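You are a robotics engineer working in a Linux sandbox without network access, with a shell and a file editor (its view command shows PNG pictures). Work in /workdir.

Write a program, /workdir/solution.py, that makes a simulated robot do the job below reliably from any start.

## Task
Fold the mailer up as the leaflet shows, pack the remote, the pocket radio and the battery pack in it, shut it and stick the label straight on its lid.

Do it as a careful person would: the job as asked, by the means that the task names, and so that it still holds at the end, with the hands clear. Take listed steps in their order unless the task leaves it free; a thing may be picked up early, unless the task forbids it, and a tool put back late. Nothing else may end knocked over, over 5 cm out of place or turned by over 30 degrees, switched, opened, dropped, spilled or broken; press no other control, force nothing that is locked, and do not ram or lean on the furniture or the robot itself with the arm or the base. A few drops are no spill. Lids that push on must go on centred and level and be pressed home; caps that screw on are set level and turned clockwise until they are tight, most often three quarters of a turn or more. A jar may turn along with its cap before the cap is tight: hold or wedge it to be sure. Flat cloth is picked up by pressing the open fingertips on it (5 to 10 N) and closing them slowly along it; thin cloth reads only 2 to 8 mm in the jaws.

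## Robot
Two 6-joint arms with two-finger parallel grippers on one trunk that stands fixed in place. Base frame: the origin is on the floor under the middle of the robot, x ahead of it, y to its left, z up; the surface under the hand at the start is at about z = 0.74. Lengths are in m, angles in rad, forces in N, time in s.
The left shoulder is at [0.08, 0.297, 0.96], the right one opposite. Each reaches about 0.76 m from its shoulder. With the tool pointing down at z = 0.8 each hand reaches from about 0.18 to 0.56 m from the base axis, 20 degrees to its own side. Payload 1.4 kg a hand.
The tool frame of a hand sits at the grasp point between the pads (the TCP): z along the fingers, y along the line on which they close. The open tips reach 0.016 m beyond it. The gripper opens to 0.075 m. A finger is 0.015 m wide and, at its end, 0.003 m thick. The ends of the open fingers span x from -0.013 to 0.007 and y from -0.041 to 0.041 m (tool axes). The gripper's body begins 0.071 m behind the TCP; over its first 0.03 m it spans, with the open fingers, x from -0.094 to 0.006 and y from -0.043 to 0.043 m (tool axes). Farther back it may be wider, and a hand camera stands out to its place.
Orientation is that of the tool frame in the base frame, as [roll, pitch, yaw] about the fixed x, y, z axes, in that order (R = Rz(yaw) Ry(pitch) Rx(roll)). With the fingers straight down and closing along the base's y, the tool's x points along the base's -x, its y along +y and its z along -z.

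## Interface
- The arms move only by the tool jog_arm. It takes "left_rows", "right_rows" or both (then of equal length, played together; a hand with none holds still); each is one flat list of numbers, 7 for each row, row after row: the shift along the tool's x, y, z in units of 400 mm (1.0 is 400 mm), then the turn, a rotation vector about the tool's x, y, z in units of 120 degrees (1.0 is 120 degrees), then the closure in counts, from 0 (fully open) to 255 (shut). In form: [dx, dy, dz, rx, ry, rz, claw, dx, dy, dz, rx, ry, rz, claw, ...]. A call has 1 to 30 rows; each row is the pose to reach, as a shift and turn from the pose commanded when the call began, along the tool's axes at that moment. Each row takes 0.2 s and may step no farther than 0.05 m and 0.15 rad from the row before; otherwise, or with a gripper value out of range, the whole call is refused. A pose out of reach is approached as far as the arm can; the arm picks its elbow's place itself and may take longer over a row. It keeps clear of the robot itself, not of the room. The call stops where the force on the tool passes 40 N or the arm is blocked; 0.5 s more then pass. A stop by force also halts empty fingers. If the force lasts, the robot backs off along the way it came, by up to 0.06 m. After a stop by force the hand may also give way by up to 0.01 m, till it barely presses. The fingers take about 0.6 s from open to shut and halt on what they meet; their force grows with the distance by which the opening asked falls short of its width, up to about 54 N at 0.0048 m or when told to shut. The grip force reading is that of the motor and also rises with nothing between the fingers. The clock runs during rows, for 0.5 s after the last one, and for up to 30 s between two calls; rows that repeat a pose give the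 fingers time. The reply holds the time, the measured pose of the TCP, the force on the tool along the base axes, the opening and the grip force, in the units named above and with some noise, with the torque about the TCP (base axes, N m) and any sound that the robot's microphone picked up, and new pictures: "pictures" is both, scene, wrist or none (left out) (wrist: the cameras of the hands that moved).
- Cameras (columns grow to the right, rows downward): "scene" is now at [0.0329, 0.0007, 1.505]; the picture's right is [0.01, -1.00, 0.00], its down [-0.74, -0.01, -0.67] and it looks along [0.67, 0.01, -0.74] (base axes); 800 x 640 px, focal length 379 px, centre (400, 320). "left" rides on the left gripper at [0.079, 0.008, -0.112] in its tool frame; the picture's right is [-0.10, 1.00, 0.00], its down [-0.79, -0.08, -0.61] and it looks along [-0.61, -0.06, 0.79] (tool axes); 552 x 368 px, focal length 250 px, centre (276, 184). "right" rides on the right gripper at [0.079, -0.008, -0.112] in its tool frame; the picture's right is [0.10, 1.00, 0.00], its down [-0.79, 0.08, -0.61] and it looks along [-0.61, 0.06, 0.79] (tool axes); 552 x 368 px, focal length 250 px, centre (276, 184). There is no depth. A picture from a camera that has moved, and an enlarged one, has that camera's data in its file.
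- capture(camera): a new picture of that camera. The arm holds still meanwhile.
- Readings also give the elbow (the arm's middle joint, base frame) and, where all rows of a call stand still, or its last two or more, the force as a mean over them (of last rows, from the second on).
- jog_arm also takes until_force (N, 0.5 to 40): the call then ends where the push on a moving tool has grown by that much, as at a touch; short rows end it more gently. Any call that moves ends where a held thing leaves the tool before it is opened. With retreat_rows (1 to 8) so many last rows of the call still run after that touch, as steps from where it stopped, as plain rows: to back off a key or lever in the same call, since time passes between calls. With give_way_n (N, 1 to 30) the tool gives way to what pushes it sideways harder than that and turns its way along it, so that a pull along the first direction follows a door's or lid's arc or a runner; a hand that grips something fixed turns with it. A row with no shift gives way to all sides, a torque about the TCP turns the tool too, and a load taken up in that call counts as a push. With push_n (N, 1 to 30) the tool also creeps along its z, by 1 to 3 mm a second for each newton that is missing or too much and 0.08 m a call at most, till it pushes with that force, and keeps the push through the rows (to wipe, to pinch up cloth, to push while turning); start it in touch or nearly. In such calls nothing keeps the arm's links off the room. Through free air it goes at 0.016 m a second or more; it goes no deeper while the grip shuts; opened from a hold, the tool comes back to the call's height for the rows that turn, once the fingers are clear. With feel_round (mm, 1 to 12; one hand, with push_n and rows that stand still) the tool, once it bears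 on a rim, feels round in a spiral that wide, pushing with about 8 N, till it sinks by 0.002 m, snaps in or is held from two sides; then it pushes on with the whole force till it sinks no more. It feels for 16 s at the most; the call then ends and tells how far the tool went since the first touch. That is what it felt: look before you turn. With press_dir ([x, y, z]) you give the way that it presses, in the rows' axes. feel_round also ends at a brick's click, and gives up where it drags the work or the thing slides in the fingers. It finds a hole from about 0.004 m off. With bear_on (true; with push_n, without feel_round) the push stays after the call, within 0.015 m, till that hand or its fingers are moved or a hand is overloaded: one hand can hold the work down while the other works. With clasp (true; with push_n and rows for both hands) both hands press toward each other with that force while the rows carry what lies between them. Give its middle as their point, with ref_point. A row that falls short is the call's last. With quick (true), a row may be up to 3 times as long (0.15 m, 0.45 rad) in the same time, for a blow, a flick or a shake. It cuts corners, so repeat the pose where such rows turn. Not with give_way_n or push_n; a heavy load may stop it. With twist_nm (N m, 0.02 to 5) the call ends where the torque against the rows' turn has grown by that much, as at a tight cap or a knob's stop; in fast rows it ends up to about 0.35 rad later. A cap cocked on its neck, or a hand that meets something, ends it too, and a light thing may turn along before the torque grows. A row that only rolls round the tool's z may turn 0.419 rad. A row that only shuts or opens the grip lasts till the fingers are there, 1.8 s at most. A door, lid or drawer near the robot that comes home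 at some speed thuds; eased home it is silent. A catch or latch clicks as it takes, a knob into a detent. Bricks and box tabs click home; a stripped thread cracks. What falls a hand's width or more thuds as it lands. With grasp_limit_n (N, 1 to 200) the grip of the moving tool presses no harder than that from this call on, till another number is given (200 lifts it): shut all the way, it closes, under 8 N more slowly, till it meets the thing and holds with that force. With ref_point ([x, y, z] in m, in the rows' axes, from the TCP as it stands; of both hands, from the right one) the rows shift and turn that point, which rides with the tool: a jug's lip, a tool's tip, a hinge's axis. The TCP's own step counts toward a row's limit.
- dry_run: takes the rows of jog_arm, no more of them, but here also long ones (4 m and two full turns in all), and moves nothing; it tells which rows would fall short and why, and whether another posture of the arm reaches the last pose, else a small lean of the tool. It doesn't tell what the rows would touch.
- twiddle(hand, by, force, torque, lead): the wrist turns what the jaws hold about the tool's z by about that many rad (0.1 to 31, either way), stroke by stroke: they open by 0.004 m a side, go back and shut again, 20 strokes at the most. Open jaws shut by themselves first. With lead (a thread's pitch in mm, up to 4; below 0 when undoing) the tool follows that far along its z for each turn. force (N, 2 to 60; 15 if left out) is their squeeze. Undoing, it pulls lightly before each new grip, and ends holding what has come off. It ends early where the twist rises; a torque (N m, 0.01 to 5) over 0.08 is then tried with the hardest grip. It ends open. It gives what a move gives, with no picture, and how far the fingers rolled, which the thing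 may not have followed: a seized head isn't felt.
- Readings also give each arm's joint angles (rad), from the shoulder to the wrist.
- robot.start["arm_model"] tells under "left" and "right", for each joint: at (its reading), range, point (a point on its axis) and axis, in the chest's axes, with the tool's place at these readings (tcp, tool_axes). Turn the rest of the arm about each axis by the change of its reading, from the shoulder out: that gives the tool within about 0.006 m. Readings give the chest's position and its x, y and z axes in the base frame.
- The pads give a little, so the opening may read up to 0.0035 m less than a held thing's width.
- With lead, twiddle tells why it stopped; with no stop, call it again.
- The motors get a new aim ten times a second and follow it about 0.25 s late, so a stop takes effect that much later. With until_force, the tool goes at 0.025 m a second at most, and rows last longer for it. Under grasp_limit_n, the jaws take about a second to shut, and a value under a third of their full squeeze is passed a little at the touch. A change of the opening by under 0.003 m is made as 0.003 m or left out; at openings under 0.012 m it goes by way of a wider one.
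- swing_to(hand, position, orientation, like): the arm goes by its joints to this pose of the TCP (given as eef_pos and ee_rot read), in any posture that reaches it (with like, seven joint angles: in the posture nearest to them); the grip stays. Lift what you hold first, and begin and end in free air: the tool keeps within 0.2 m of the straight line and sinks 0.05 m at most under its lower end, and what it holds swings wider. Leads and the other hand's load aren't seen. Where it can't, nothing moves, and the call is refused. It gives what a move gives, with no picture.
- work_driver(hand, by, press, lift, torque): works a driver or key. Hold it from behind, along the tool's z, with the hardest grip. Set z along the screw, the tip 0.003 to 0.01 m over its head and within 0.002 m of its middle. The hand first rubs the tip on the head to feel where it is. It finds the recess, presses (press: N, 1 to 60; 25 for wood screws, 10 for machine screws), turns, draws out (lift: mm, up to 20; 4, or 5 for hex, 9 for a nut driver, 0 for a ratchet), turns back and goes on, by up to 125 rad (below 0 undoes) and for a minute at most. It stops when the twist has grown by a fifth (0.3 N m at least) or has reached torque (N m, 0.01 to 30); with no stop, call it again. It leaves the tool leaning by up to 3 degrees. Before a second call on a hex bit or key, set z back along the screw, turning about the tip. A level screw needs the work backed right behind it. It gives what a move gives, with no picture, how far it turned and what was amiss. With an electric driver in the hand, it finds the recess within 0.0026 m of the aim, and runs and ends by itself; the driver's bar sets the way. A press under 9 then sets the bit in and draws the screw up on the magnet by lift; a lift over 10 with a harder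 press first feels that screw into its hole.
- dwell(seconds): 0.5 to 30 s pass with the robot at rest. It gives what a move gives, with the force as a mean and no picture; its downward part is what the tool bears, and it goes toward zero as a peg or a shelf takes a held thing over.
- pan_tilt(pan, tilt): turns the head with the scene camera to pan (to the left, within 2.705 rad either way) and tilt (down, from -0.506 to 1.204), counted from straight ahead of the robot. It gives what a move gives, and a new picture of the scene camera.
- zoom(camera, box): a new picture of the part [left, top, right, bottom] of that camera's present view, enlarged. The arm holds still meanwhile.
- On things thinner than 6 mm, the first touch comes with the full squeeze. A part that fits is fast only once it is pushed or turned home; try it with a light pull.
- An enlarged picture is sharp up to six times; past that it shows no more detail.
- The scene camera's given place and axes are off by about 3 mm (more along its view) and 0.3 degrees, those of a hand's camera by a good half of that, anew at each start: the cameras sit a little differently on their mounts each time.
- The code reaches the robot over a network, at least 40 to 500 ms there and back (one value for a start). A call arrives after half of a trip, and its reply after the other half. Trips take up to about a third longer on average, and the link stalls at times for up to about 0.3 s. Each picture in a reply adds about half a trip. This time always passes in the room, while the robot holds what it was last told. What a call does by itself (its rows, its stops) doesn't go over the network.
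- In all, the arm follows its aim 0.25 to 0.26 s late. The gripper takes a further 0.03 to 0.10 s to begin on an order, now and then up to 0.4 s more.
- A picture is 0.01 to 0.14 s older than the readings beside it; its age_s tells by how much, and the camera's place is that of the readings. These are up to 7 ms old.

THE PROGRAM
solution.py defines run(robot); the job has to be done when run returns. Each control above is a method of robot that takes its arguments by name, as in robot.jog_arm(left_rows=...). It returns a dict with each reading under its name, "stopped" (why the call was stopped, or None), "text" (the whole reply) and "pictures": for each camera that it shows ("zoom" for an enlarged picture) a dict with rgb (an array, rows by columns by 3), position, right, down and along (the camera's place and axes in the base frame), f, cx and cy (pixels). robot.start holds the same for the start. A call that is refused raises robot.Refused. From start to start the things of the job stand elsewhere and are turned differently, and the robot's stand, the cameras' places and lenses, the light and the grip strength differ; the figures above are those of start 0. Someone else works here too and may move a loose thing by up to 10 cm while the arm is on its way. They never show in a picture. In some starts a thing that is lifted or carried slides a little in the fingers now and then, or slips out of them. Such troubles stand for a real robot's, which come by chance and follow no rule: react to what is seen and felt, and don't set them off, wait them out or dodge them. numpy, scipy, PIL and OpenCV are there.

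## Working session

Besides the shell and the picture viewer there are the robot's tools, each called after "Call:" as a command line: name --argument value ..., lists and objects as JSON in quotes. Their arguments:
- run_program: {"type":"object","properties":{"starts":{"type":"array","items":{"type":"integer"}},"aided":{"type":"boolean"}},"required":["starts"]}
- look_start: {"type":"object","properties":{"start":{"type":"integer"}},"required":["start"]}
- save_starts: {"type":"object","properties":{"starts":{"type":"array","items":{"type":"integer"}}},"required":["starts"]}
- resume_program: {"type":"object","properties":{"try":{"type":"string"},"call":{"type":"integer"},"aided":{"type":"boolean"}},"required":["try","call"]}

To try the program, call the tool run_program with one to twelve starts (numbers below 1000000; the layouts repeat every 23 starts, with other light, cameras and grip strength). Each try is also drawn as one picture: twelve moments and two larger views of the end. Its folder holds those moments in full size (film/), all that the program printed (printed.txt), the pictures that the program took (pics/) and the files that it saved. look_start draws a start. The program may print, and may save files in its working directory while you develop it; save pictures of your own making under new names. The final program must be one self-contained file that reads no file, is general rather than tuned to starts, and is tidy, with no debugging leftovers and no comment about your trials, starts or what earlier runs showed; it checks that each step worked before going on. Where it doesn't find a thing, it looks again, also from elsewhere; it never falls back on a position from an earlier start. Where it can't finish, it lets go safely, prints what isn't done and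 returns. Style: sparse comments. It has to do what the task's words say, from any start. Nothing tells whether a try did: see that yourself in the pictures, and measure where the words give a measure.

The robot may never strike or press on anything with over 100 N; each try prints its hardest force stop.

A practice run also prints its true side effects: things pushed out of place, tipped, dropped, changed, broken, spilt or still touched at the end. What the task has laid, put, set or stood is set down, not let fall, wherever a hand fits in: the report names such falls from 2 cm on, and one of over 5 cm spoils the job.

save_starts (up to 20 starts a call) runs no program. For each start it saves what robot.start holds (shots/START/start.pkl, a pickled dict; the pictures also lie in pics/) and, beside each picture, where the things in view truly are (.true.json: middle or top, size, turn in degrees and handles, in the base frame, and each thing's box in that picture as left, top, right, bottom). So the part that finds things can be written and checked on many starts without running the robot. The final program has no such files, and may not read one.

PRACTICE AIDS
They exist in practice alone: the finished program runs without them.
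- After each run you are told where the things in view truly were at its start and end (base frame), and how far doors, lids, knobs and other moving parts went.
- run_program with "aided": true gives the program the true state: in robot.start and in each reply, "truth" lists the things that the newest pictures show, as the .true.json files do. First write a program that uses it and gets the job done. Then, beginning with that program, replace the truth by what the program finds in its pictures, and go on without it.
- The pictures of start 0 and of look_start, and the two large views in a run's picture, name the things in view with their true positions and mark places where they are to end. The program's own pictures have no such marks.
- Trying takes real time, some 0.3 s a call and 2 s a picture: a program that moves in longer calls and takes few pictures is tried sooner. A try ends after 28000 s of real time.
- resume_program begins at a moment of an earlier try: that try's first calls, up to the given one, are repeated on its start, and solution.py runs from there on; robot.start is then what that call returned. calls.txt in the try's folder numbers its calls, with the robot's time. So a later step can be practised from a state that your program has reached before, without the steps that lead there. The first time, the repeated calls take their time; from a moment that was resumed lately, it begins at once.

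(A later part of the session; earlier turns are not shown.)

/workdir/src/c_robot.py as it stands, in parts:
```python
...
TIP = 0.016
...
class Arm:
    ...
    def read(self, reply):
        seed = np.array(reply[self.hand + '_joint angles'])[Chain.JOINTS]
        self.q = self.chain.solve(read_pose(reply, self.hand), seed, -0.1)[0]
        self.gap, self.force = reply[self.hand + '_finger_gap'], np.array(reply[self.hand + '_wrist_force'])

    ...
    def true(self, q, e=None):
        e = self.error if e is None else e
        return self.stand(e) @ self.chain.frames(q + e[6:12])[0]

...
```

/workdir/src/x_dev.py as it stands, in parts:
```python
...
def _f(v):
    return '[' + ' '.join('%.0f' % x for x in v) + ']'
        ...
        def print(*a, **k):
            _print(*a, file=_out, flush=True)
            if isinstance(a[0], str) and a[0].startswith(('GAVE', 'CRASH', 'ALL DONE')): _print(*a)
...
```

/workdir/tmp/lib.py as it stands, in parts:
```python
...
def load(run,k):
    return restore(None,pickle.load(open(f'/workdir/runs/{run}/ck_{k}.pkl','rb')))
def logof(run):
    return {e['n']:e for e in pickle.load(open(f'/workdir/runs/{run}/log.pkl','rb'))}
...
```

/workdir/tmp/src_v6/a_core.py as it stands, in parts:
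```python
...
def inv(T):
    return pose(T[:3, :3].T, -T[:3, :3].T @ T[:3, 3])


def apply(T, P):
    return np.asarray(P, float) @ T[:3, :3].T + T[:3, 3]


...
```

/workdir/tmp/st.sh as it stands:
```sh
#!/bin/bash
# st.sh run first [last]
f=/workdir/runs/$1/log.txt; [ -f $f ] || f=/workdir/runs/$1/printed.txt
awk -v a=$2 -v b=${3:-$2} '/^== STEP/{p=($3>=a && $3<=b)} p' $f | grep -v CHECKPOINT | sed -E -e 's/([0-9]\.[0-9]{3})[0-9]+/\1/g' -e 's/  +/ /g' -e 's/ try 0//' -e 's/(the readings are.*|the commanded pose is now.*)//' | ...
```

```bash
cd /workdir && W=150 tmp/st.sh 061_start35 25 25 | grep -E "^[0-9]+ +r " | head -24; for s in 25 28 30 32 38; do echo $s; W=150 tmp/st.sh 061_start$s 25 25 | grep -E "LOOK|tuck (54|73)|^[0-9]+ +r " | sed -n '1p;4,6p;9,13p'; done
```

```text
453 r [-1 50 79] aim [6 26 62] F [-1 5 3] (426 60 -87) 
454 r [-1 49 78] aim [11 9 47] F [-1 8 8] (426 60 -87) 
455 r [-1 47 76] aim [22 -22 23] F [5 -0 12] (426 60 -87) 
456 r [-1 48 76] aim [24 -24 20] F [1 5 13] (426 60 -87) 
457 r [-1 48 76] aim [26 -23 17] F [1 5 14] (426 60 -87) 
458 r [-1 48 75] aim [28 -18 13] F [1 5 15] (426 60 -87) 
459 r [-1 55 72] aim [31 -11 11] F [2 -1 12] (426 60 -87) 
460 r [32 12 17] aim [32 -4 9] F [0 3 2] (375 58 -97) 
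496 r [-4 50 82] aim [7 26 62] F [6 -6 2] (425 52 -90) 
497 r [-4 50 80] aim [12 9 48] F [-1 6 7] (425 52 -90) 
498 r [-5 50 77] aim [24 -22 24] F [-2 9 12] (425 52 -90) 
499 r [-5 51 75] aim [26 -24 21] F [1 5 12] (425 52 -90) 
518 r [-3 45 86] aim [7 25 63] F [0 4 6] (413 52 -90) 
519 r [-3 43 84] aim [13 9 49] F [5 -0 7] (413 52 -90) 
520 r [-3 39 80] aim [26 -23 25] F [4 -1 12] (413 52 -90) 
521 r [-3 38 79] aim [28 -24 22] F [1 3 13] (413 52 -90) 
522 r [-2 38 78] aim [30 -24 20] F [0 6 15] (413 52 -90) 
523 r [-2 37 76] aim [32 -18 16] F [2 2 13] (413 52 -90) 
524 r [-2 37 74] aim [34 -11 14] F [-1 4 13] (413 52 -90) 
525 r [-1 37 72] aim [35 -4 12] F [1 0 12] (413 52 -90) 
25
449 LOOK68 share 0.95 at [397 41 -89] moved [-1 0 -0] err [3 -4 -0] | 
460 r [3 45 80] aim [26 -17 26] F [1 4 14] (394 45 -89) 
461 tuck 54 113 trim [-5 -0 -1] l [-4 -41 109] aim [-10 -21 125] F [-1 -5 2] (394 45 -89) flap=127
461 r [3 45 79] aim [29 -20 22] F [5 -0 14] (394 45 -89) 
464 r [3 44 75] aim [34 -4 15] F [-1 4 13] (394 45 -89) 
465 tuck 73 108 trim [-18 -0 -15] l [-4 -58 67] aim [-5 -47 77] F [1 -1 -0] (394 45 -89) flap=113 lid=75
465 r [3 44 74] aim [36 2 14] F [-1 2 14] (394 45 -89) 
475 LOOK69 share 0.95 at [397 41 -89] moved [-0 0 -0] err [3 -4 -0] lid:90/nan flap:90/nan | 
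28
523 LOOK79 share 0.95 at [384 54 -88] moved [-0 0 -0] err [-6 -1 -0] | 
534 r [-0 41 79] aim [27 -21 28] F [4 -0 13] (390 55 -88) 
535 tuck 54 113 trim [-3 -0 1] l [-2 -43 108] aim [-9 -19 127] F [1 -4 2] (390 55 -88) flap=128
535 r [-0 41 79] aim [30 -24 23] F [2 4 15] (390 55 -88) 
538 r [1 39 74] aim [34 -9 17] F [1 1 13] (390 55 -88) 
539 tuck 73 108 trim [-15 -0 -14] l [-3 -58 67] aim [-4 -44 79] F [-0 -3 2] (390 55 -88) flap=116 lid=76
539 r [2 40 72] aim [36 -2 15] F [1 -0 13] (390 55 -88) 
548 LOOK80 share 0.96 at [384 53 -88] moved [0 -0 -0] err [-7 -2 -0] lid:90/nan flap:90/nan | 
30
496 LOOK70 share 0.95 at [399 61 -88] moved [-1 -0 -0] err [2 1 -0] | 
507 r [-3 46 77] aim [30 -23 29] F [3 3 11] (397 60 -88) 
508 tuck 54 113 trim [-9 -0 -6] l [-3 -38 113] aim [-10 -22 125] F [1 -4 2] (397 60 -88) flap=128 lid=50
508 r [-3 47 77] aim [31 -23 27] F [1 6 13] (397 60 -88) 
511 r [-2 45 72] aim [39 -16 16] F [-2 7 15] (397 60 -88) 
512 tuck 73 108 trim [-20 -1 -19] l [-3 -59 66] aim [-4 -49 74] F [-1 -2 3] (397 60 -88) flap=111 lid=74
512 r [-1 45 71] aim [41 -9 14] F [-2 5 15] (397 60 -88) 
521 LOOK71 share 0.95 at [398 61 -88] moved [-1 0 -0] err [1 0 -0] lid:90/nan flap:90/nan | 
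32
520 LOOK77 share 0.94 at [393 59 -90] moved [-0 -0 -0] err [5 -4 -0] | 
531 r [-0 48 79] aim [27 -19 26] F [-0 7 14] (388 63 -90) 
532 tuck 54 113 trim [-9 0 -8] l [-2 -41 112] aim [-9 -24 123] F [-0 -3 4] (388 63 -90) flap=124
532 r [-0 48 78] aim [30 -22 21] F [-0 8 14] (388 63 -90) 
535 r [1 48 75] aim [35 -7 14] F [2 0 13] (388 63 -90) 
536 tuck 73 108 trim [-23 0 -22] l [-4 -58 66] aim [-4 -52 71] F [-0 -1 4] (388 63 -90) flap=112 lid=68
536 r [1 48 74] aim [36 -0 13] F [0 1 14] (388 63 -90) 
546 LOOK78 share 0.95 at [392 59 -90] moved [-1 0 -0] err [5 -5 -0] lid:90/nan flap:90/nan | 
38
484 LOOK77 share 0.94 at [421 56 -88] moved [-0 -0 -0] err [-4 -2 0] | 
495 r [-2 44 79] aim [24 -21 23] F [-3 9 13] (425 59 -88) 
496 tuck 54 113 trim [-6 -0 -1] l [-4 -42 109] aim [-10 -20 126] F [0 -5 4] (425 59 -88) flap=124
496 r [-2 44 78] aim [27 -24 18] F [4 1 13] (425 59 -88) 
499 r [-0 43 73] aim [33 -9 11] F [3 -4 11] (425 59 -88) 
500 tuck 73 108 trim [-18 -1 -17] l [-3 -58 66] aim [-4 -47 76] F [-0 -3 6] (425 59 -88) flap=110 lid=75
500 r [-0 43 72] aim [34 -3 9] F [-2 5 14] (425 59 -88) 
509 LOOK78 share 0.96 at [421 56 -88] moved [-0 0 -0] err [-4 -3 -0] lid:90/nan flap:90/nan | 
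```

```bash
cd /workdir && for s in 35 38; do W=170 tmp/st.sh 061_start$s 26 26 | head -22;  grep '!' runs/061_start$s/log.txt | tail -2 | cut -c1-300; done; cat > tmp/c10.py <<'E'
exec(open('tmp/lib.py').read())
for run,ns in (('061_start35',range(556,561)),('061_start38',None)):
    L=logof(run); job=load(run,26); a=job.right
    if ns is None:
        n=max(i for i in L if L[i]['stopped'] and 'force' in L[i]['stopped']); ns=range(n-3,n+2)
    for i in ns:
        if i not in L: continue
        e=L[i]; q=e['right']['q']
        print(i,e['name'],q.round(2),e['right']['aim_q'].round(2),_f(apply(inv(job.B)@a.true(q),[0,0,TIP])*1e3),e['right']['F'],(e['stopped'] or '')[:40])
E
python3 tmp/c10.py
```

```text
== STEP 26 stick the label on
535 THING73 label [664 -377 127] true [668 -373 815 -53 0] 
 choose the label r [-15.0, -1.0, 30.0, 40.0] room 15 slack 0.04
536 THING74 label None true [668 -373 815 -53 0] 
542 PEEK75 shut (413 51 -90) 
 label [[0.672, -0.371, 0.824], -50.0, 0, [0.815, 0.834]] 0.000
544 PEEK76 peeled (413 51 -90) 
 label [[0.678, -0.369, 0.87], -52.0, 45, [0.83, 0.909]] 0.000
547 PEEK77 hover (413 51 -90) 
 label [[0.445, 0.026, 0.86], -89.0, 53, [0.816, 0.905]] 0.000
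 choose a place to hold the mailer l [-20.0, 25.0, 180.0, 35.0, 0.0] room 21 slack 0.99
550 hold l [20 23 68] aim [-4 1 33] F [0 2 11] (411 52 -91) 
553 PEEK78 out (411 52 -91) 
 label [[0.417, 0.023, 0.807], -90.0, 2, [0.805, 0.809]] 0.014
 ! 559 jog_arm ['stopped in row 4 (right hand): the force on the tool passed its limit at 40 N (
stick the label on: a hand met something
564 LOOK79 share 0.87 at [409 49 -91] moved [-2 0 -0] err [-2 -3 -0] | 
565 THING80 label None true [417 23 806 -90 2] 
566 THING81 label None true [417 23 806 -90 2] 
567 THING82 label None true [417 23 806 -90 2] 
569 THING83 label None true [417 23 806 -90 2] 
571 THING84 label None true [417 23 806 -90 2] 
  ! 500 jog_arm ['stopped in row 2 (right hand): the arm was blocked; the commanded pose is now the measured one']
  ! 559 jog_arm ['stopped in row 4 (right hand): the force on the tool passed its limit at 40 N (the readings are from after the stop); the commanded pose is now the measured one']
== STEP 26 stick the label on
510 THING79 label [431 -331 98] true [436 -329 815 -82 0] 
 choose the label r [0.0, -1.0, 58.0, 40.0] room 14 slack 0.30
511 THING80 label [430 -331 99] true [436 -329 815 -82 0] 
515 PEEK81 shut (425 59 -88) 
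 label [[0.442, -0.327, 0.831], -81.0, 0, [0.815, 0.847]] 0.000
517 PEEK82 peeled (425 59 -88) 
 label [[0.468, -0.323, 0.906], -81.0, 66, [0.854, 0.957]] 0.000
520 PEEK83 hover (425 59 -88) 
 label [[0.457, 0.041, 0.869], -87.0, 51, [0.826, 0.911]] 0.000
 choose a place to hold the mailer l [-20.0, 25.0, 180.0, 35.0, 0.0] room 21 slack 1.02
523 hold l [19 23 68] aim [-4 2 32] F [1 3 12] (425 59 -88) 
526 PEEK84 out (425 59 -88) 
 label [[0.43, 0.038, 0.806], -88.0, 2, [0.804, 0.808]] 0.014
533 PEEK85 dabbed (425 59 -88) 
 label [[0.43, 0.038, 0.806], -88.0, 2, [0.804, 0.808]] 0.0
 ! 535 jog_arm ['stopped in row 12 (right hand): the force on the tool passed its limit at 40 N (
stick the label on: a hand met something
540 LOOK86 share 0.95 at [421 56 -88] moved [0 -0 -0] err [-4 -2 -0] | 
541 THING87 label [421 35 92] true [430 37 806 -88 2] 
 choose the label r [0.0, -1.0, 50.0, 40.0] room 14 slack 0.76
542 THING88 label [419 29 92] true [430 37 806 -88 2] 
  ! 346 jog_arm ['heard: click, click']
  ! 535 jog_arm ['stopped in row 12 (right hand): the force on the tool passed its limit at 40 N (the readings are from after the stop); the commanded pose is now the measured one']
556 jog_arm [-0.64 -0.13  1.83  1.46  1.66  0.06] [-0.67 -0.15  1.9   1.39  1.62  0.03] [471 -207 256] [ 4.  -2.2  3.6] 
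557 jog_arm [0.75 0.96 0.96 1.09 1.75 0.79] [0.75 0.95 0.97 1.05 1.76 0.78] [23 2 81] [ 0.1 -0.5 -0.3] 
558 jog_arm [0.79 0.87 1.14 1.01 1.75 0.82] [0.79 0.86 1.15 0.96 1.76 0.82] [23 -22 75] [-1.5 -0.6 -1.3] 
559 jog_arm [0.81 0.83 1.24 0.95 1.75 0.84] [0.85 0.74 1.36 0.88 1.77 0.88] [25 -37 66] [2.  1.5 0.4] stopped in row 4 (right hand): the force
560 jog_arm [0.81 0.83 1.24 0.94 1.75 0.84] [0.81 0.83 1.24 0.95 1.75 0.84] [25 -37 66] [0.4 2.  0.1] 
532 jog_arm [0.82 0.81 1.27 0.91 1.72 0.72] [0.82 0.8  1.27 0.9  1.71 0.72] [23 -53 74] [-5.  -5.4 -2. ] 
534 jog_arm [0.72 1.12 0.66 1.18 1.7  0.62] [0.72 1.11 0.66 1.18 1.69 0.62] [20 27 82] [10.7 10.7 -0.2] 
535 jog_arm [0.7  1.21 0.53 1.21 1.69 0.61] [0.69 1.27 0.4  1.3  1.69 0.59] [18 38 70] [1.3 0.7 0.3] stopped in row 12 (right hand): the forc
536 jog_arm [0.7  1.21 0.53 1.21 1.69 0.61] [0.7  1.21 0.53 1.21 1.69 0.61] [18 38 69] [ 1.4  1.2 -0.3] 
```

```bash
cd /workdir && for r in 0{45..61}; do n=$(ls -d runs/${r}_* 2>/dev/null | wc -l); echo -n "$r n=$n: "; for d in $(ls -d runs/${r}_* 2>/dev/null| head -12); do cat $d/log.txt $d/printed.txt 2>/dev/null | grep CHECKPOINT | tail -1 | awk '{printf "%s:%d/%d ", $2,$6,$8}'; done; echo; done; nproc; for d in runs/061_*; do stat -c '%y %n' $d/ck_1.pkl $d/log.pkl | cut -c12-19,36-; done | paste - -
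```

```text
045 n=1: wings:0/0 
046 n=1: wings:0/0 
047 n=1: shut:0/0 
048 n=12: 
049 n=1: over:0/0 
050 n=1: laid:0/0 
051 n=6: 9:546/1610 27:858/2839 9:514/1509 9:434/1221 27:983/3264 5:271/716 
052 n=12: 26:1223/4055 3:230/638 26:1133/3929 15:798/2424 3:197/558 25:866/2908 3:137/408 9:385/1106 25:1159/4006 2:187/487 17:739/2406 14:689/2238 
053 n=1: 27:1052/3237 
054 n=1: 
055 n=1: 27:1161/523 
056 n=0: 
057 n=11: 
058 n=12: 14:596/1764 2:96/246 27:1018/3271 2:175/428 5:457/1190 2:150/377 15:578/1720 25:934/3067 2:116/297 25:950/3171 15:781/2436 27:1008/3165 
059 n=12: 2:165/413 2:121/331 2:96/243 2:168/417 2:249/648 2:148/373 2:118/298 2:152/382 2:96/261 2:152/380 2:187/448 2:158/411 
060 n=8: 2:141/340 2:110/283 2:95/231 2:214/503 2:115/294 2:152/362 2:208/473 2:201/479 
061 n=12: 5:294/743 27:1093/3546 2:146/349 27:1296/4137 27:1292/4004 27:1235/3870 2:111/302 27:1447/4331 2:213/531 27:1355/4054 5:280/716 18:908/2805 
2
22:52:58 runs/061_start24/ck_1.pkl	23:15:20 runs/061_start24/log.pkl
22:50:40 runs/061_start25/ck_1.pkl	23:47:16 runs/061_start25/log.pkl
22:50:56 runs/061_start27/ck_1.pkl	23:01:51 runs/061_start27/log.pkl
22:50:47 runs/061_start28/ck_1.pkl	23:57:08 runs/061_start28/log.pkl
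22:51:00 runs/061_start30/ck_1.pkl	23:54:56 runs/061_start30/log.pkl
22:51:47 runs/061_start32/ck_1.pkl	23:53:45 runs/061_start32/log.pkl
22:52:48 runs/061_start34/ck_1.pkl	23:01:59 runs/061_start34/log.pkl
22:51:58 runs/061_start35/ck_1.pkl	00:01:27 runs/061_start35/log.pkl
22:51:46 runs/061_start37/ck_1.pkl	23:04:36 runs/061_start37/log.pkl
22:52:01 runs/061_start38/ck_1.pkl	23:56:50 runs/061_start38/log.pkl
22:52:41 runs/061_start39/ck_1.pkl	23:12:49 runs/061_start39/log.pkl
22:52:49 runs/061_start42/ck_1.pkl	23:39:40 runs/061_start42/log.pkl
```

```bash
cd /workdir && cat tmp/e060.py; for s in 27 34; do W=130 tmp/st.sh 061_start$s 2 2 | grep -v choose | head -44; done
```

```text
S0 = (65, ((7, 62), (15, 59)))
S1 = (69, ((5, 65.8), (10, 62.6), (15, 59)))
S2 = (68.6, ((2.5, 68.6), (5, 65.4), (7.5, 65.4), (10, 62.2), (12.5, 62.2), (15, 59)))
VARIANTS = dict(A=(S0, 0, 20, 0), B=(S0, -10, 20, 0), C=(S1, 0, 20, 0), D=(S1, 22, 20, 0), E=(S1, -10, 20, 0), F=(S2, 0, 20, 0), G=(S0, 0, 24, 0), H=(S0, 22, 24, 1))
def trial(job, key):
    bot = job.bot
    (pre, rows), lean, fz, swap = VARIANTS[key]
    arm = job.left if (job.B[1, 3] > 0.04) != swap else job.right
    s = side_of(job, arm)[0]; cx = 0.0065 if lean >= 0 else -0.006
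    def pinch(x, y, z, tilt):
        R = rot(job.way(0, rad(s * lean), 0)) @ inward(job, arm, (0, 0, 0), 90, tilt, -90)[:3, :3]
        return pose(R, job.at(s * x, y, z) - R @ vec(cx, -np.sign(R[:, 1] @ job.way(0, 1, 0)) * arm.gap / 2, TIP))
    def near_pad():
        return apply(inv(job.B) @ arm.now, [cx, -np.sign(arm.now[:3, 1] @ job.way(0, 1, 0)) * arm.gap / 2, TIP]) * 1000 * [s, 1, 1]
    def follow_pad():
        job.B = shifted(job.B, job.way(0, near_pad()[1] - edge, 0) / 1000)
    def turned(angle):
        return hinge(job.at(0, -64, 1.5), job.way(-1, 0, 0), rad(angle)) @ pinch(x, edge, 0, 3)
    def lifted(angle):
        return arm.pressing(turned(angle), job.way(0, 3, -fz), job.at(s * x, -60, 3))
    edge = front_edge(0)[0]
    go(job, other(job, arm), rest_pose(other(job, arm)))
    go(job, arm, pinch(30, -137, 35, 8), OPEN)
    bot.move({arm: pinch(30, -137, 6, 8)})
    bot.settle({arm: pinch(30, -137, 6, 8)}, 0.002, 1)
    bot.move({arm: arm.pressing(pinch(30, -137, 0, 8), -1.5 * UP, job.at(s * 30, -137, 0))}, speed=0.04, rest=1)
    z0 = near_pad()[2]; b0 = np.array(truth(bot.reply)['mailer']['centre']); f0 = angles_of(bot.reply)['front']
    for ahead in (3, 8, 13, 18):
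        bot.move({arm: arm.pressing(pinch(38 + ahead, edge + ahead, 0, 8), job.way(1.5 * s, 1.5, -1.5), job.at(s * 41, edge, 0))}, speed=0.04)
        if near_pad()[1] > edge + 1.5:
            break
    follow_pad()
    x = near_pad()[0]
    bot.move({arm: [arm.pressing(pinch(x, edge, 0, 3), job.way(0, 0.5, -4)), lifted(0)]}, speed=0.06, grasp_limit_n=28)
    p = near_pad(); b1 = np.array(truth(bot.reply)['mailer']['centre'])
    bot.move({arm: (lifted(0), claw_for(pre / 1000))}, rest=2)
    mid = f'{arm.gap * 1e3:.1f} {bot.reply[arm.hand + "_gripper_force"]:.0f}N w{angles_of(bot.reply)["front"]:.1f}'
    follow_pad()
    bot.move({arm: [(lifted(a), claw_for(g / 1000)) for a, g in rows]}, speed=0.075, heed_slips=True)
    b2 = np.array(truth(bot.reply)['mailer']['centre'])
    print(f'TRIAL {key} {arm.hand[0]} f0 {f0:.1f} p {p[1]:.0f} {p[2] - z0:.1f} {mid} -> F {angles_of(bot.reply)["front"]:.0f} gap {arm.gap * 1e3:.1f} {bot.reply[arm.hand + "_gripper_force"]:.0f}N slid {(b1 - b0)[0] * 1e3:.0f} {(b2 - b0)[0] * 1e3:.0f} {bot.reply["stopped"] or ""}')
    bot.move({arm: (shifted(arm.now, 0.002 * UP), claw_for(0.059))})
    bot.grip({arm: OPEN}, grasp_limit_n=200)
    bot.move({arm: [shifted(arm.aim, job.way(0, -0.012, 0.015)), pinch(x, -150, 70, 0)]})
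    job.look(front=1)
def run(robot):
    job = dev_run(robot, 0, 2, quiet=True)
    keys = list(VARIANTS); np.random.default_rng(int(job.B[0, 3] * 1e6)).shuffle(keys)
    for key in keys:
        try:
            bring(job, 'work', None)
            trial(job, key)
        except Trouble as t:
            print('TRIAL', key, 'trouble', t)
            withdraw(job); job.look()
    save('log', _log)
== STEP 2 crease the front wall
69 down -10 [ 29.254 -137.940 1.285] l [-28 -101 6] aim [-29 -101 4] F [-1 -0 4] (390 61 -90) 
72 squeezed 0.067 12.1 [ 43.269 -130.014 -1.489 ] l [-43 -96 -1] aim [-39 -115 -29] F [-0 -3 19] (396 63 -91) 
73 lifted 21 0.056 0.1 [ 43.847 -121.146 18.492 ] l [-43 -94 9] aim [-40 -90 -21] F [-2 -6 16] (396 63 -91) 
74 waited 0.056 l [-43 -94 10] aim [-40 -90 -21] F [1 -3 17] (396 63 -91) 
78 LOOK12 share 0.86 at [394 61 -91] moved [3 1 -1] err [-4 -2 -0] front:1/0 | 
crease the front wall: 14 degrees short
83 down -10 [ 27.171 -136.891 1.045] l [-26 -100 6] aim [-29 -101 4] F [-1 -0 5] (398 63 -91) 
86 squeezed 0.067 11.9 [ 42.95 -129.217 -1.599] l [-42 -95 -1] aim [-38 -116 -30] F [-1 -4 18] (405 65 -92) 
87 lifted 21 0.056 0.1 [ 43.277 -121.219 18.637 ] l [-43 -95 10] aim [-39 -91 -22] F [0 -3 17] (405 64 -92) 
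88 waited 0.056 l [-43 -95 10] aim [-39 -91 -22] F [1 -2 17] (405 64 -92) 
92 LOOK13 share 0.87 at [407 63 -93] moved [7 2 -2] err [-4 -2 0] front:3/2 | 
crease the front wall: 12 degrees short
97 down 0 [ 28.537 -137.324 -0.508] l [-28 -101 5] aim [-31 -102 3] F [-1 -1 5] (411 65 -93) 
 ! 100 jog_arm ['stopped in row 1 (left hand): the force on the tool passed its limit at 40 N (
crease the front wall: a hand met something
105 LOOK14 share 0.86 at [417 65 -94] moved [4 2 -1] err [-4 -2 -0] front:3/nan | 
110 down -15 [ 27.298 -137.952 1.572] l [-26 -101 6] aim [-28 -101 4] F [-3 -1 6] (421 67 -94) front=3
113 squeezed 0.067 11.8 [ 33.918 -128.677 -1.274 ] l [-33 -95 -1] aim [-25 -117 -36] F [0 -3 20] (425 68 -95) 
114 lifted 21 0.056 0.0 [ 34.511 -121.693 18.736] l [-34 -95 10] aim [-27 -92 -27] F [-2 -5 19] (425 68 -95) 
115 waited 0.056 l [-34 -95 10] aim [-27 -92 -27] F [-0 -3 18] (425 68 -95) 
119 LOOK15 share 0.87 at [421 66 -95] moved [1 1 -1] err [-4 -2 0] front:3/2 | 
crease the front wall: 12 degrees short
slide {'left': array([-0.14 , -0.06 , 0.003]), 'right': array([ 0.2 , -0.02 , 0.003])} 4 [0.387 0.06 ] -90.000
122 down l [-138 -64 1] aim [-141 -67 -6] F [-1 -3 10] (425 68 -95) 
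122 down r [200 -24 2] aim [203 -25 -9] F [-0 1 7] (425 68 -95) 
123 slid lag [-9.873 5.510 1.213] l [-118 -100 2] aim [-120 -131 -4] F [-1 8 8] (403 60 -92) 
123 slid lag [-1.470 0.750 0.421] r [213 -35 3] aim [228 -40 -8] F [-1 -2 4] (403 60 -92) 
125 LOOK16 share 0.84 at [399 59 -91] moved [9 -2 -1] err [-4 -1 1] | 
slide {'left': array([-0.14 , -0.06 , 0.003]), 'right': array([ 0.2 , -0.02 , 0.003])} 3 [0.387 0.06 ] -90.000
128 down l [-139 -65 1] aim [-141 -66 -4] F [1 0 10] (403 60 -92) 
128 down r [200 -24 2] aim [203 -25 -8] F [1 -2 7] (403 60 -92) 
129 slid lag [-8.655 3.595 1.278] l [-136 -72 2] aim [-143 -105 -4] F [-1 5 8] (398 60 -91) 
129 slid lag [-0.538 -0.223 0.267] r [199 -30 3] aim [203 -50 -9] F [0 5 5] (398 60 -91) 
131 LOOK17 share 0.87 at [395 58 -91] moved [7 -2 -1] err [-3 -2 -0] | 
136 down -5 [ 28.318 -140.024 0.168] l [-28 -103 5] aim [-30 -101 4] F [1 1 5] (398 60 -91) 
140 squeezed 0.067 13.6 [ 43.447 -130.189 -2.397 ] l [-43 -97 -2] aim [-47 -120 -28] F [-2 -3 21] (406 62 -93) 
141 lifted 21 0.056 0.1 [ 44.986 -120.209 17.823] l [-44 -93 9] aim [-46 -93 -20] F [-1 -5 19] (406 62 -93) 
142 waited 0.056 l [-44 -93 9] aim [-46 -93 -20] F [1 -1 18] (406 62 -93) 
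146 LOOK18 share 0.87 at [405 60 -93] moved [4 2 -1] err [-4 -2 0] front:3/2 | 
crease the front wall: 12 degrees short
151 down -10 [ 28.348 -139.950 0.866] l [-27 -103 6] aim [-29 -101 4] F [-2 0 5] (409 62 -93) 
154 squeezed 0.067 11.1 [ 39.651 -129.550 -1.903] l [-39 -96 -1] aim [-36 -118 -31] F [0 -2 20] (412 63 -93) 
155 lifted 21 0.056 0.1 [ 40.920 -121.670 18.298] l [-40 -95 9] aim [-37 -92 -23] F [1 -1 19] (412 63 -93) 
== STEP 2 crease the front wall
61 down -10 [ 31.422 -138.412 1.574] r [30 -101 7] aim [29 -101 3] F [2 -1 3] (432 4 -87) 
64 squeezed 0.067 11.8 [ 47.617 -129.694 -0.086] r [47 -96 1] aim [47 -116 -46] F [1 -3 20] (442 2 -85) 
65 lifted 18 0.056 0.1 [ 47.732 -121.540 17.523] r [47 -94 10] aim [47 -93 -39] F [-4 2 16] (443 3 -85) 
66 waited 0.056 r [47 -95 10] aim [47 -93 -39] F [-2 -1 17] (443 3 -85) 
70 LOOK12 share 0.87 at [450 4 -85] moved [3 -2 2] err [6 2 -0] front:1/0 | 
crease the front wall: 14 degrees short
75 down -10 [ 30.177 -138.110 1.674] r [29 -101 7] aim [29 -101 3] F [0 0 3] (444 2 -85) 
78 squeezed 0.066 10.8 [ 43.616 -130.258 -0.014] r [43 -97 1] aim [43 -117 -48] F [-1 -2 18] (451 2 -84) 
79 lifted 18 0.059 14.5 [ 43.386 -124.990 18.180] r [43 -96 10] aim [44 -96 -40] F [-2 -2 18] (451 2 -84) front=16
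80 lifted 26 0.056 0.1 [ 43.914 -118.862 24.068 ] r [44 -93 13] aim [56 -88 -35] F [-0 -4 17] (451 2 -84) front=0
81 waited 0.056 r [44 -93 13] aim [56 -88 -35] F [-1 -4 18] (451 2 -84) 
85 LOOK13 share 0.87 at [460 4 -84] moved [6 -1 1] err [6 2 -0] front:1/0 | 
crease the front wall: 14 degrees short
90 down 0 [ 29.469 -137.578 -0.063] r [30 -100 5] aim [31 -102 2] F [-0 1 4] (454 2 -84) 
93 squeezed 0.067 12.7 [ 48.000 -130.008 -1.284 ] r [48 -96 -0] aim [57 -125 -45] F [0 -2 19] (463 0 -82) 
 ! 94 jog_arm ['stopped in row 2 (right hand): the force on the tool passed its limit at 40 N (
crease the front wall: a hand met something
99 LOOK14 share 0.86 at [473 2 -82] moved [6 -3 2] err [6 2 -0] front:1/nan | 
slide {'left': array([-0.14 , -0.06 , 0.003]), 'right': array([ 0.2 , -0.02 , 0.003])} 4 [0.433 0. ] -90.0
102 down l [-139 -64 2] aim [-144 -67 -9] F [-0 -2 6] (467 0 -82) 
102 down r [196 -21 2] aim [201 -27 -13] F [1 1 10] (467 0 -82) 
103 slid lag [-0.986 3.876 0.127] l [-149 -85 3] aim [-165 -108 -8] F [2 6 5] (439 2 -86) 
103 slid lag [-18.053 -8.064 0.303] r [185 -74 3] aim [190 -116 -10] F [1 5 6] (439 2 -86) 
105 LOOK15 share 0.88 at [445 4 -86] moved [8 4 3] err [6 2 -0] | 
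slide {'left': array([-0.12 , -0.1 , 0.003]), 'right': array([0.2 , 0.02 , 0.003])} 3 [0.433 0. ] -90.000
108 down l [-122 -103 2] aim [-123 -106 -6] F [-3 -5 8] (439 2 -86) 
108 down r [199 18 2] aim [201 13 -13] F [1 -2 9] (439 2 -86) 
109 slid lag [0.550 1.843 0.030] l [-122 -108 3] aim [-136 -127 -7] F [1 3 5] (435 1 -87) 
109 slid lag [-15.661 -5.991 0.081] r [200 5 3] aim [209 -34 -13] F [-0 5 5] (435 1 -87) 
111 LOOK16 share 0.87 at [441 3 -87] moved [7 2 2] err [6 2 -0] | 
116 down -15 [ 28.121 -137.677 2.399] r [27 -101 7] aim [28 -101 3] F [3 -1 4] (435 1 -87) 
119 squeezed 0.066 11.3 [ 41.094 -129.997 0.690] r [41 -97 1] aim [36 -114 -51] F [1 -2 21] (445 -1 -86) 
120 lifted 18 0.056 0.2 [ 40.892 -121.769 17.978] r [40 -95 10] aim [37 -93 -42] F [-2 -1 17] (446 0 -86) 
121 waited 0.056 r [40 -95 10] aim [37 -93 -42] F [-1 -1 17] (446 0 -86) 
125 LOOK17 share 0.87 at [455 2 -86] moved [6 -1 2] err [6 2 0] front:1/0 | 
crease the front wall: 14 degrees short
130 down -5 [ 28.091 -137.491 0.572] r [28 -100 6] aim [30 -101 2] F [2 -1 4] (449 0 -86) 
133 squeezed 0.067 11.4 [ 41.316 -130.200 -0.709] r [41 -97 0] aim [47 -120 -46] F [0 -2 20] (456 -2 -84) 
134 lifted 18 0.055 0.1 [ 41.279 -122.357 16.784] r [41 -95 9] aim [47 -96 -40] F [0 -4 20] (457 -2 -84) 
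135 waited 0.055 r [41 -95 9] aim [47 -96 -40] F [0 -4 19] (457 -2 -84) 
139 LOOK18 share 0.87 at [464 -0 -84] moved [4 -2 1] err [6 2 -0] front:1/0 | 
crease the front wall: 14 degrees short
144 down -10 [ 27.834 -138.098 1.278] r [27 -101 6] aim [29 -102 2] F [2 -2 4] (458 -2 -84) 
```

```bash
cd /workdir && grep -h TRIAL runs/060_*/printed.txt runs/060_*/log.txt | sort -s -k2,2 | cut -c7-110; echo; cat tmp/e059.py 2>/dev/null | head -12; grep -h TRIAL runs/059_*/printed.txt runs/059_*/log.txt | sort -s -k2,2 | cut -c7-100 | awk '{k=$1; n[k]++; for(i=1;i<=NF;i++) if($i=="F") f[k]=f[k]" "$(i+1)} END{for(k in n) print k,n[k],f[k]}' | sort
```

```text
A l f0 -0.0 p -131 -1.8 67.8 13N w0.0 -> F 14 gap 61.2 13N slid 9 11 
A r f0 0.1 p -132 -1.3 67.8 13N w0.1 -> F 13 gap 61.2 10N slid 6 10 
A r f0 0.2 p -132 -2.9 68.8 20N w0.1 -> F 14 gap 62.4 10N slid 2 4 
A r f0 -0.0 p -132 -2.0 66.1 9N w0.3 -> F 0 gap 58.2 0N slid 7 13 
A trouble a hand met something
A trouble a hand met something
A r f0 0.1 p -132 -3.4 66.6 10N w0.6 -> F 14 gap 60.3 7N slid 7 11 
A r f0 -0.6 p -132 -1.5 67.1 11N w0.0 -> F 13 gap 61.8 14N slid 5 8 
B l f0 0.6 p -131 -2.1 66.6 11N w0.4 -> F 15 gap 61.0 10N slid 7 8 
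B r f0 0.0 p -132 -2.0 67.0 12N w0.1 -> F 13 gap 60.5 9N slid 8 12 
B r f0 0.7 p -131 -3.1 67.5 12N w0.5 -> F 15 gap 61.4 9N slid 7 8 
B r f0 0.1 p -131 -2.1 66.9 13N w0.3 -> F 14 gap 61.0 9N slid 8 11 
B r f0 0.6 p -132 -2.7 67.9 14N w0.9 -> F 15 gap 61.4 16N slid 5 7 
B r f0 0.1 p -132 -2.0 66.1 8N w0.4 -> F 14 gap 61.2 14N slid 3 5 
B r f0 0.1 p -132 -4.4 66.9 11N w0.1 -> F 14 gap 61.6 12N slid 4 6 
B r f0 -0.7 p -132 -1.6 66.7 9N w0.1 -> F 14 gap 60.9 8N slid 4 6 
C l f0 0.1 p -131 -2.2 70.6 10N w0.3 -> F 14 gap 61.7 14N slid 8 10 
C r f0 -0.0 p -131 -1.5 71.7 15N w0.0 -> F 0 gap 59.2 0N slid 8 12 
C r f0 0.0 p -132 -2.7 70.4 8N w0.1 -> F 0 gap 58.2 0N slid 7 11 
C trouble a hand met something
C r f0 -0.0 p -131 -2.7 71.5 14N w0.1 -> F 14 gap 61.7 17N slid 5 7 
C trouble a hand met something
C r f0 0.3 p -132 -3.8 71.3 15N w0.3 -> F 14 gap 60.5 7N slid 6 10 
C r f0 0.1 p -131 -1.6 70.4 6N w0.0 -> F 13 gap 60.5 6N slid 6 10 
D l f0 0.2 p -129 -1.6 68.6 0N w0.1 -> F 1 gap 58.9 0N slid 14 14 
D r f0 0.0 p -127 -1.6 70.3 6N w0.4 -> F 1 gap 58.3 0N slid 11 13 
D r f0 -0.0 p -130 -2.6 70.7 8N w0.1 -> F 0 gap 58.6 0N slid 11 13 
D r f0 -0.0 p -128 -1.9 70.3 5N w0.1 -> F 0 gap 58.2 0N slid 9 11 
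D r f0 0.3 p -128 -2.5 70.6 5N w0.5 -> F 0 gap 59.8 0N slid 12 15 
D trouble a hand met something
D r f0 0.2 p -133 -3.0 71.3 9N w0.5 -> F 0 gap 58.9 0N slid 4 7 
D r f0 -0.0 p -128 -1.9 69.5 3N w0.1 -> F 0 gap 59.0 0N slid 9 11 
E l f0 0.6 p -132 -2.4 70.6 9N w0.0 -> F 0 gap 60.8 0N slid 7 8 
E r f0 0.3 p -132 -1.7 71.0 10N w0.3 -> F 13 gap 61.0 11N slid 7 10 
E trouble a hand met something
E r f0 0.1 p -131 -2.0 70.3 6N w0.0 -> F 13 gap 61.0 10N slid 9 12 
E r f0 0.3 p -132 -2.8 71.5 12N w0.3 -> F 14 gap 60.7 17N slid 6 9 
E r f0 0.1 p -131 -2.0 69.3 5N w0.1 -> F 14 gap 61.2 10N slid 6 8 
E r f0 0.2 p -132 -4.0 70.8 8N w0.2 -> F 13 gap 61.0 9N slid 5 7 
E trouble a hand met something
F trouble a hand met something
F r f0 0.1 p -132 -1.9 71.5 14N w0.1 -> F 14 gap 61.5 9N slid 7 11 
F r f0 0.1 p -132 -3.1 71.0 12N w0.0 -> F 0 gap 57.9 0N slid 4 8 
F r f0 0.1 p -131 -1.9 71.4 17N w0.2 -> F 13 gap 60.5 10N slid 8 11 
F trouble a hand met something
F r f0 0.1 p -132 -1.5 71.3 15N w0.1 -> F 14 gap 60.6 6N slid 3 6 
F r f0 -0.0 p -133 -3.5 71.0 14N w0.1 -> F 1 gap 58.0 0N slid 6 8 
F r f0 -0.0 p -131 -1.6 70.2 12N w0.0 -> F 14 gap 61.6 14N slid 6 9 
G l f0 -0.0 p -131 -2.0 68.2 16N w0.1 -> F 14 gap 62.3 9N slid 6 8 
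G trouble a hand met something
G r f0 0.1 p -132 -3.5 67.8 15N w0.2 -> F 0 gap 58.2 0N slid 6 9 
G r f0 0.0 p -132 -2.3 67.2 13N w0.7 -> F 13 gap 61.6 14N slid 5 8 
G r f0 0.0 p -132 -2.8 68.6 21N w0.6 -> F 14 gap 61.9 16N slid 7 9 
G r f0 0.0 p -132 -2.5 69.0 17N w0.0 -> F 13 gap 62.1 18N slid 8 10 
G r f0 0.1 p -133 -4.8 68.5 16N w0.6 -> F 14 gap 62.2 11N slid 6 9 
G trouble a hand met something
H trouble a hand met something
H l f0 -0.0 p -134 -4.0 67.8 14N w0.1 -> F 14 gap 61.0 11N slid 6 7 
H l f0 0.2 p -132 -5.6 67.2 10N w0.6 -> F 13 gap 61.4 9N slid 6 7 
H l f0 -0.0 p -127 -2.8 66.9 8N w0.4 -> F 0 gap 59.6 0N slid 19 21 
H l f0 0.1 p -134 -4.3 67.7 15N w1.2 -> F 14 gap 62.2 15N slid 7 8 
H l f0 0.0 p -133 -2.2 67.9 16N w0.4 -> F 14 gap 61.2 11N slid 7 9 
H l f0 0.1 p -129 -2.2 66.4 6N w0.0 -> F 0 gap 57.8 0N slid 14 14 
H l f0 -0.0 p -131 -2.3 67.1 7N w0.2 -> F 13 gap 60.7 11N slid 11 13 

V1 = ((0.5, 71.8), (2.5, 68.6), (5, 65.4), (8, 62.2), (11.5, 59), (15, 59))
V2 = ((2, 71.8), (4.5, 68.6), (7.5, 65.4), (11, 62.2), (15, 59))
V3 = ((0, 71.8), (1, 71.8), (2, 68.6), (3, 68.6), (4, 65.4), (5.5, 65.4), (7, 62.2), (9, 62.2), (12, 59), (15, 59))
VARIANTS = dict(A=(0, 1, 20, None), B=(-1, 2, 20, V1), C=(-1, 5, 20, V1), D=(0, 5, 20, V2), E=(-1, 5, 26, V1), F=(-1, 5, 20, V3), G=(0, 5, 20, None), H=(0, 2, 20, V2))
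def trial(job, key):
    bot, arm = job.bot, job.right
    a0, fy, fz, rows = VARIANTS[key]
    def pinch(x, y, z, tilt):
        return by_corner(job, job.tool((0, 0, 0), 90, tilt, -90), arm.gap, (x, y, z), 22)
    def near_pad():
        return apply(inv(job.B) @ arm.now, [0.0065, -np.sign(arm.now[:3, 1] @ job.way(0, 1, 0)) * arm.gap / 2, TIP]) * 1000
    def follow_pad():
A 12  0 14 0 14 12 0 14 13 13 0 13
B 12  0 1 0 1 0 12 0 0 13 0 0
C 12  0 0 0 13 14 0 0 0 0 0
D 12  0 1 0 0 0 13 0 0 14 9 1 1
E 12  15 16 12 0 13 13
F 12  f0 0 f0 0 f0 0 f0 0 f0 0 f0 12 f0 13 trouble f0 14 trouble f0 0 f0 0
G 12  13 15 0 15 15 13 0 0 14 0 1 14
H 12  1 1 1 1 0 1 0 0 0 1 0
```

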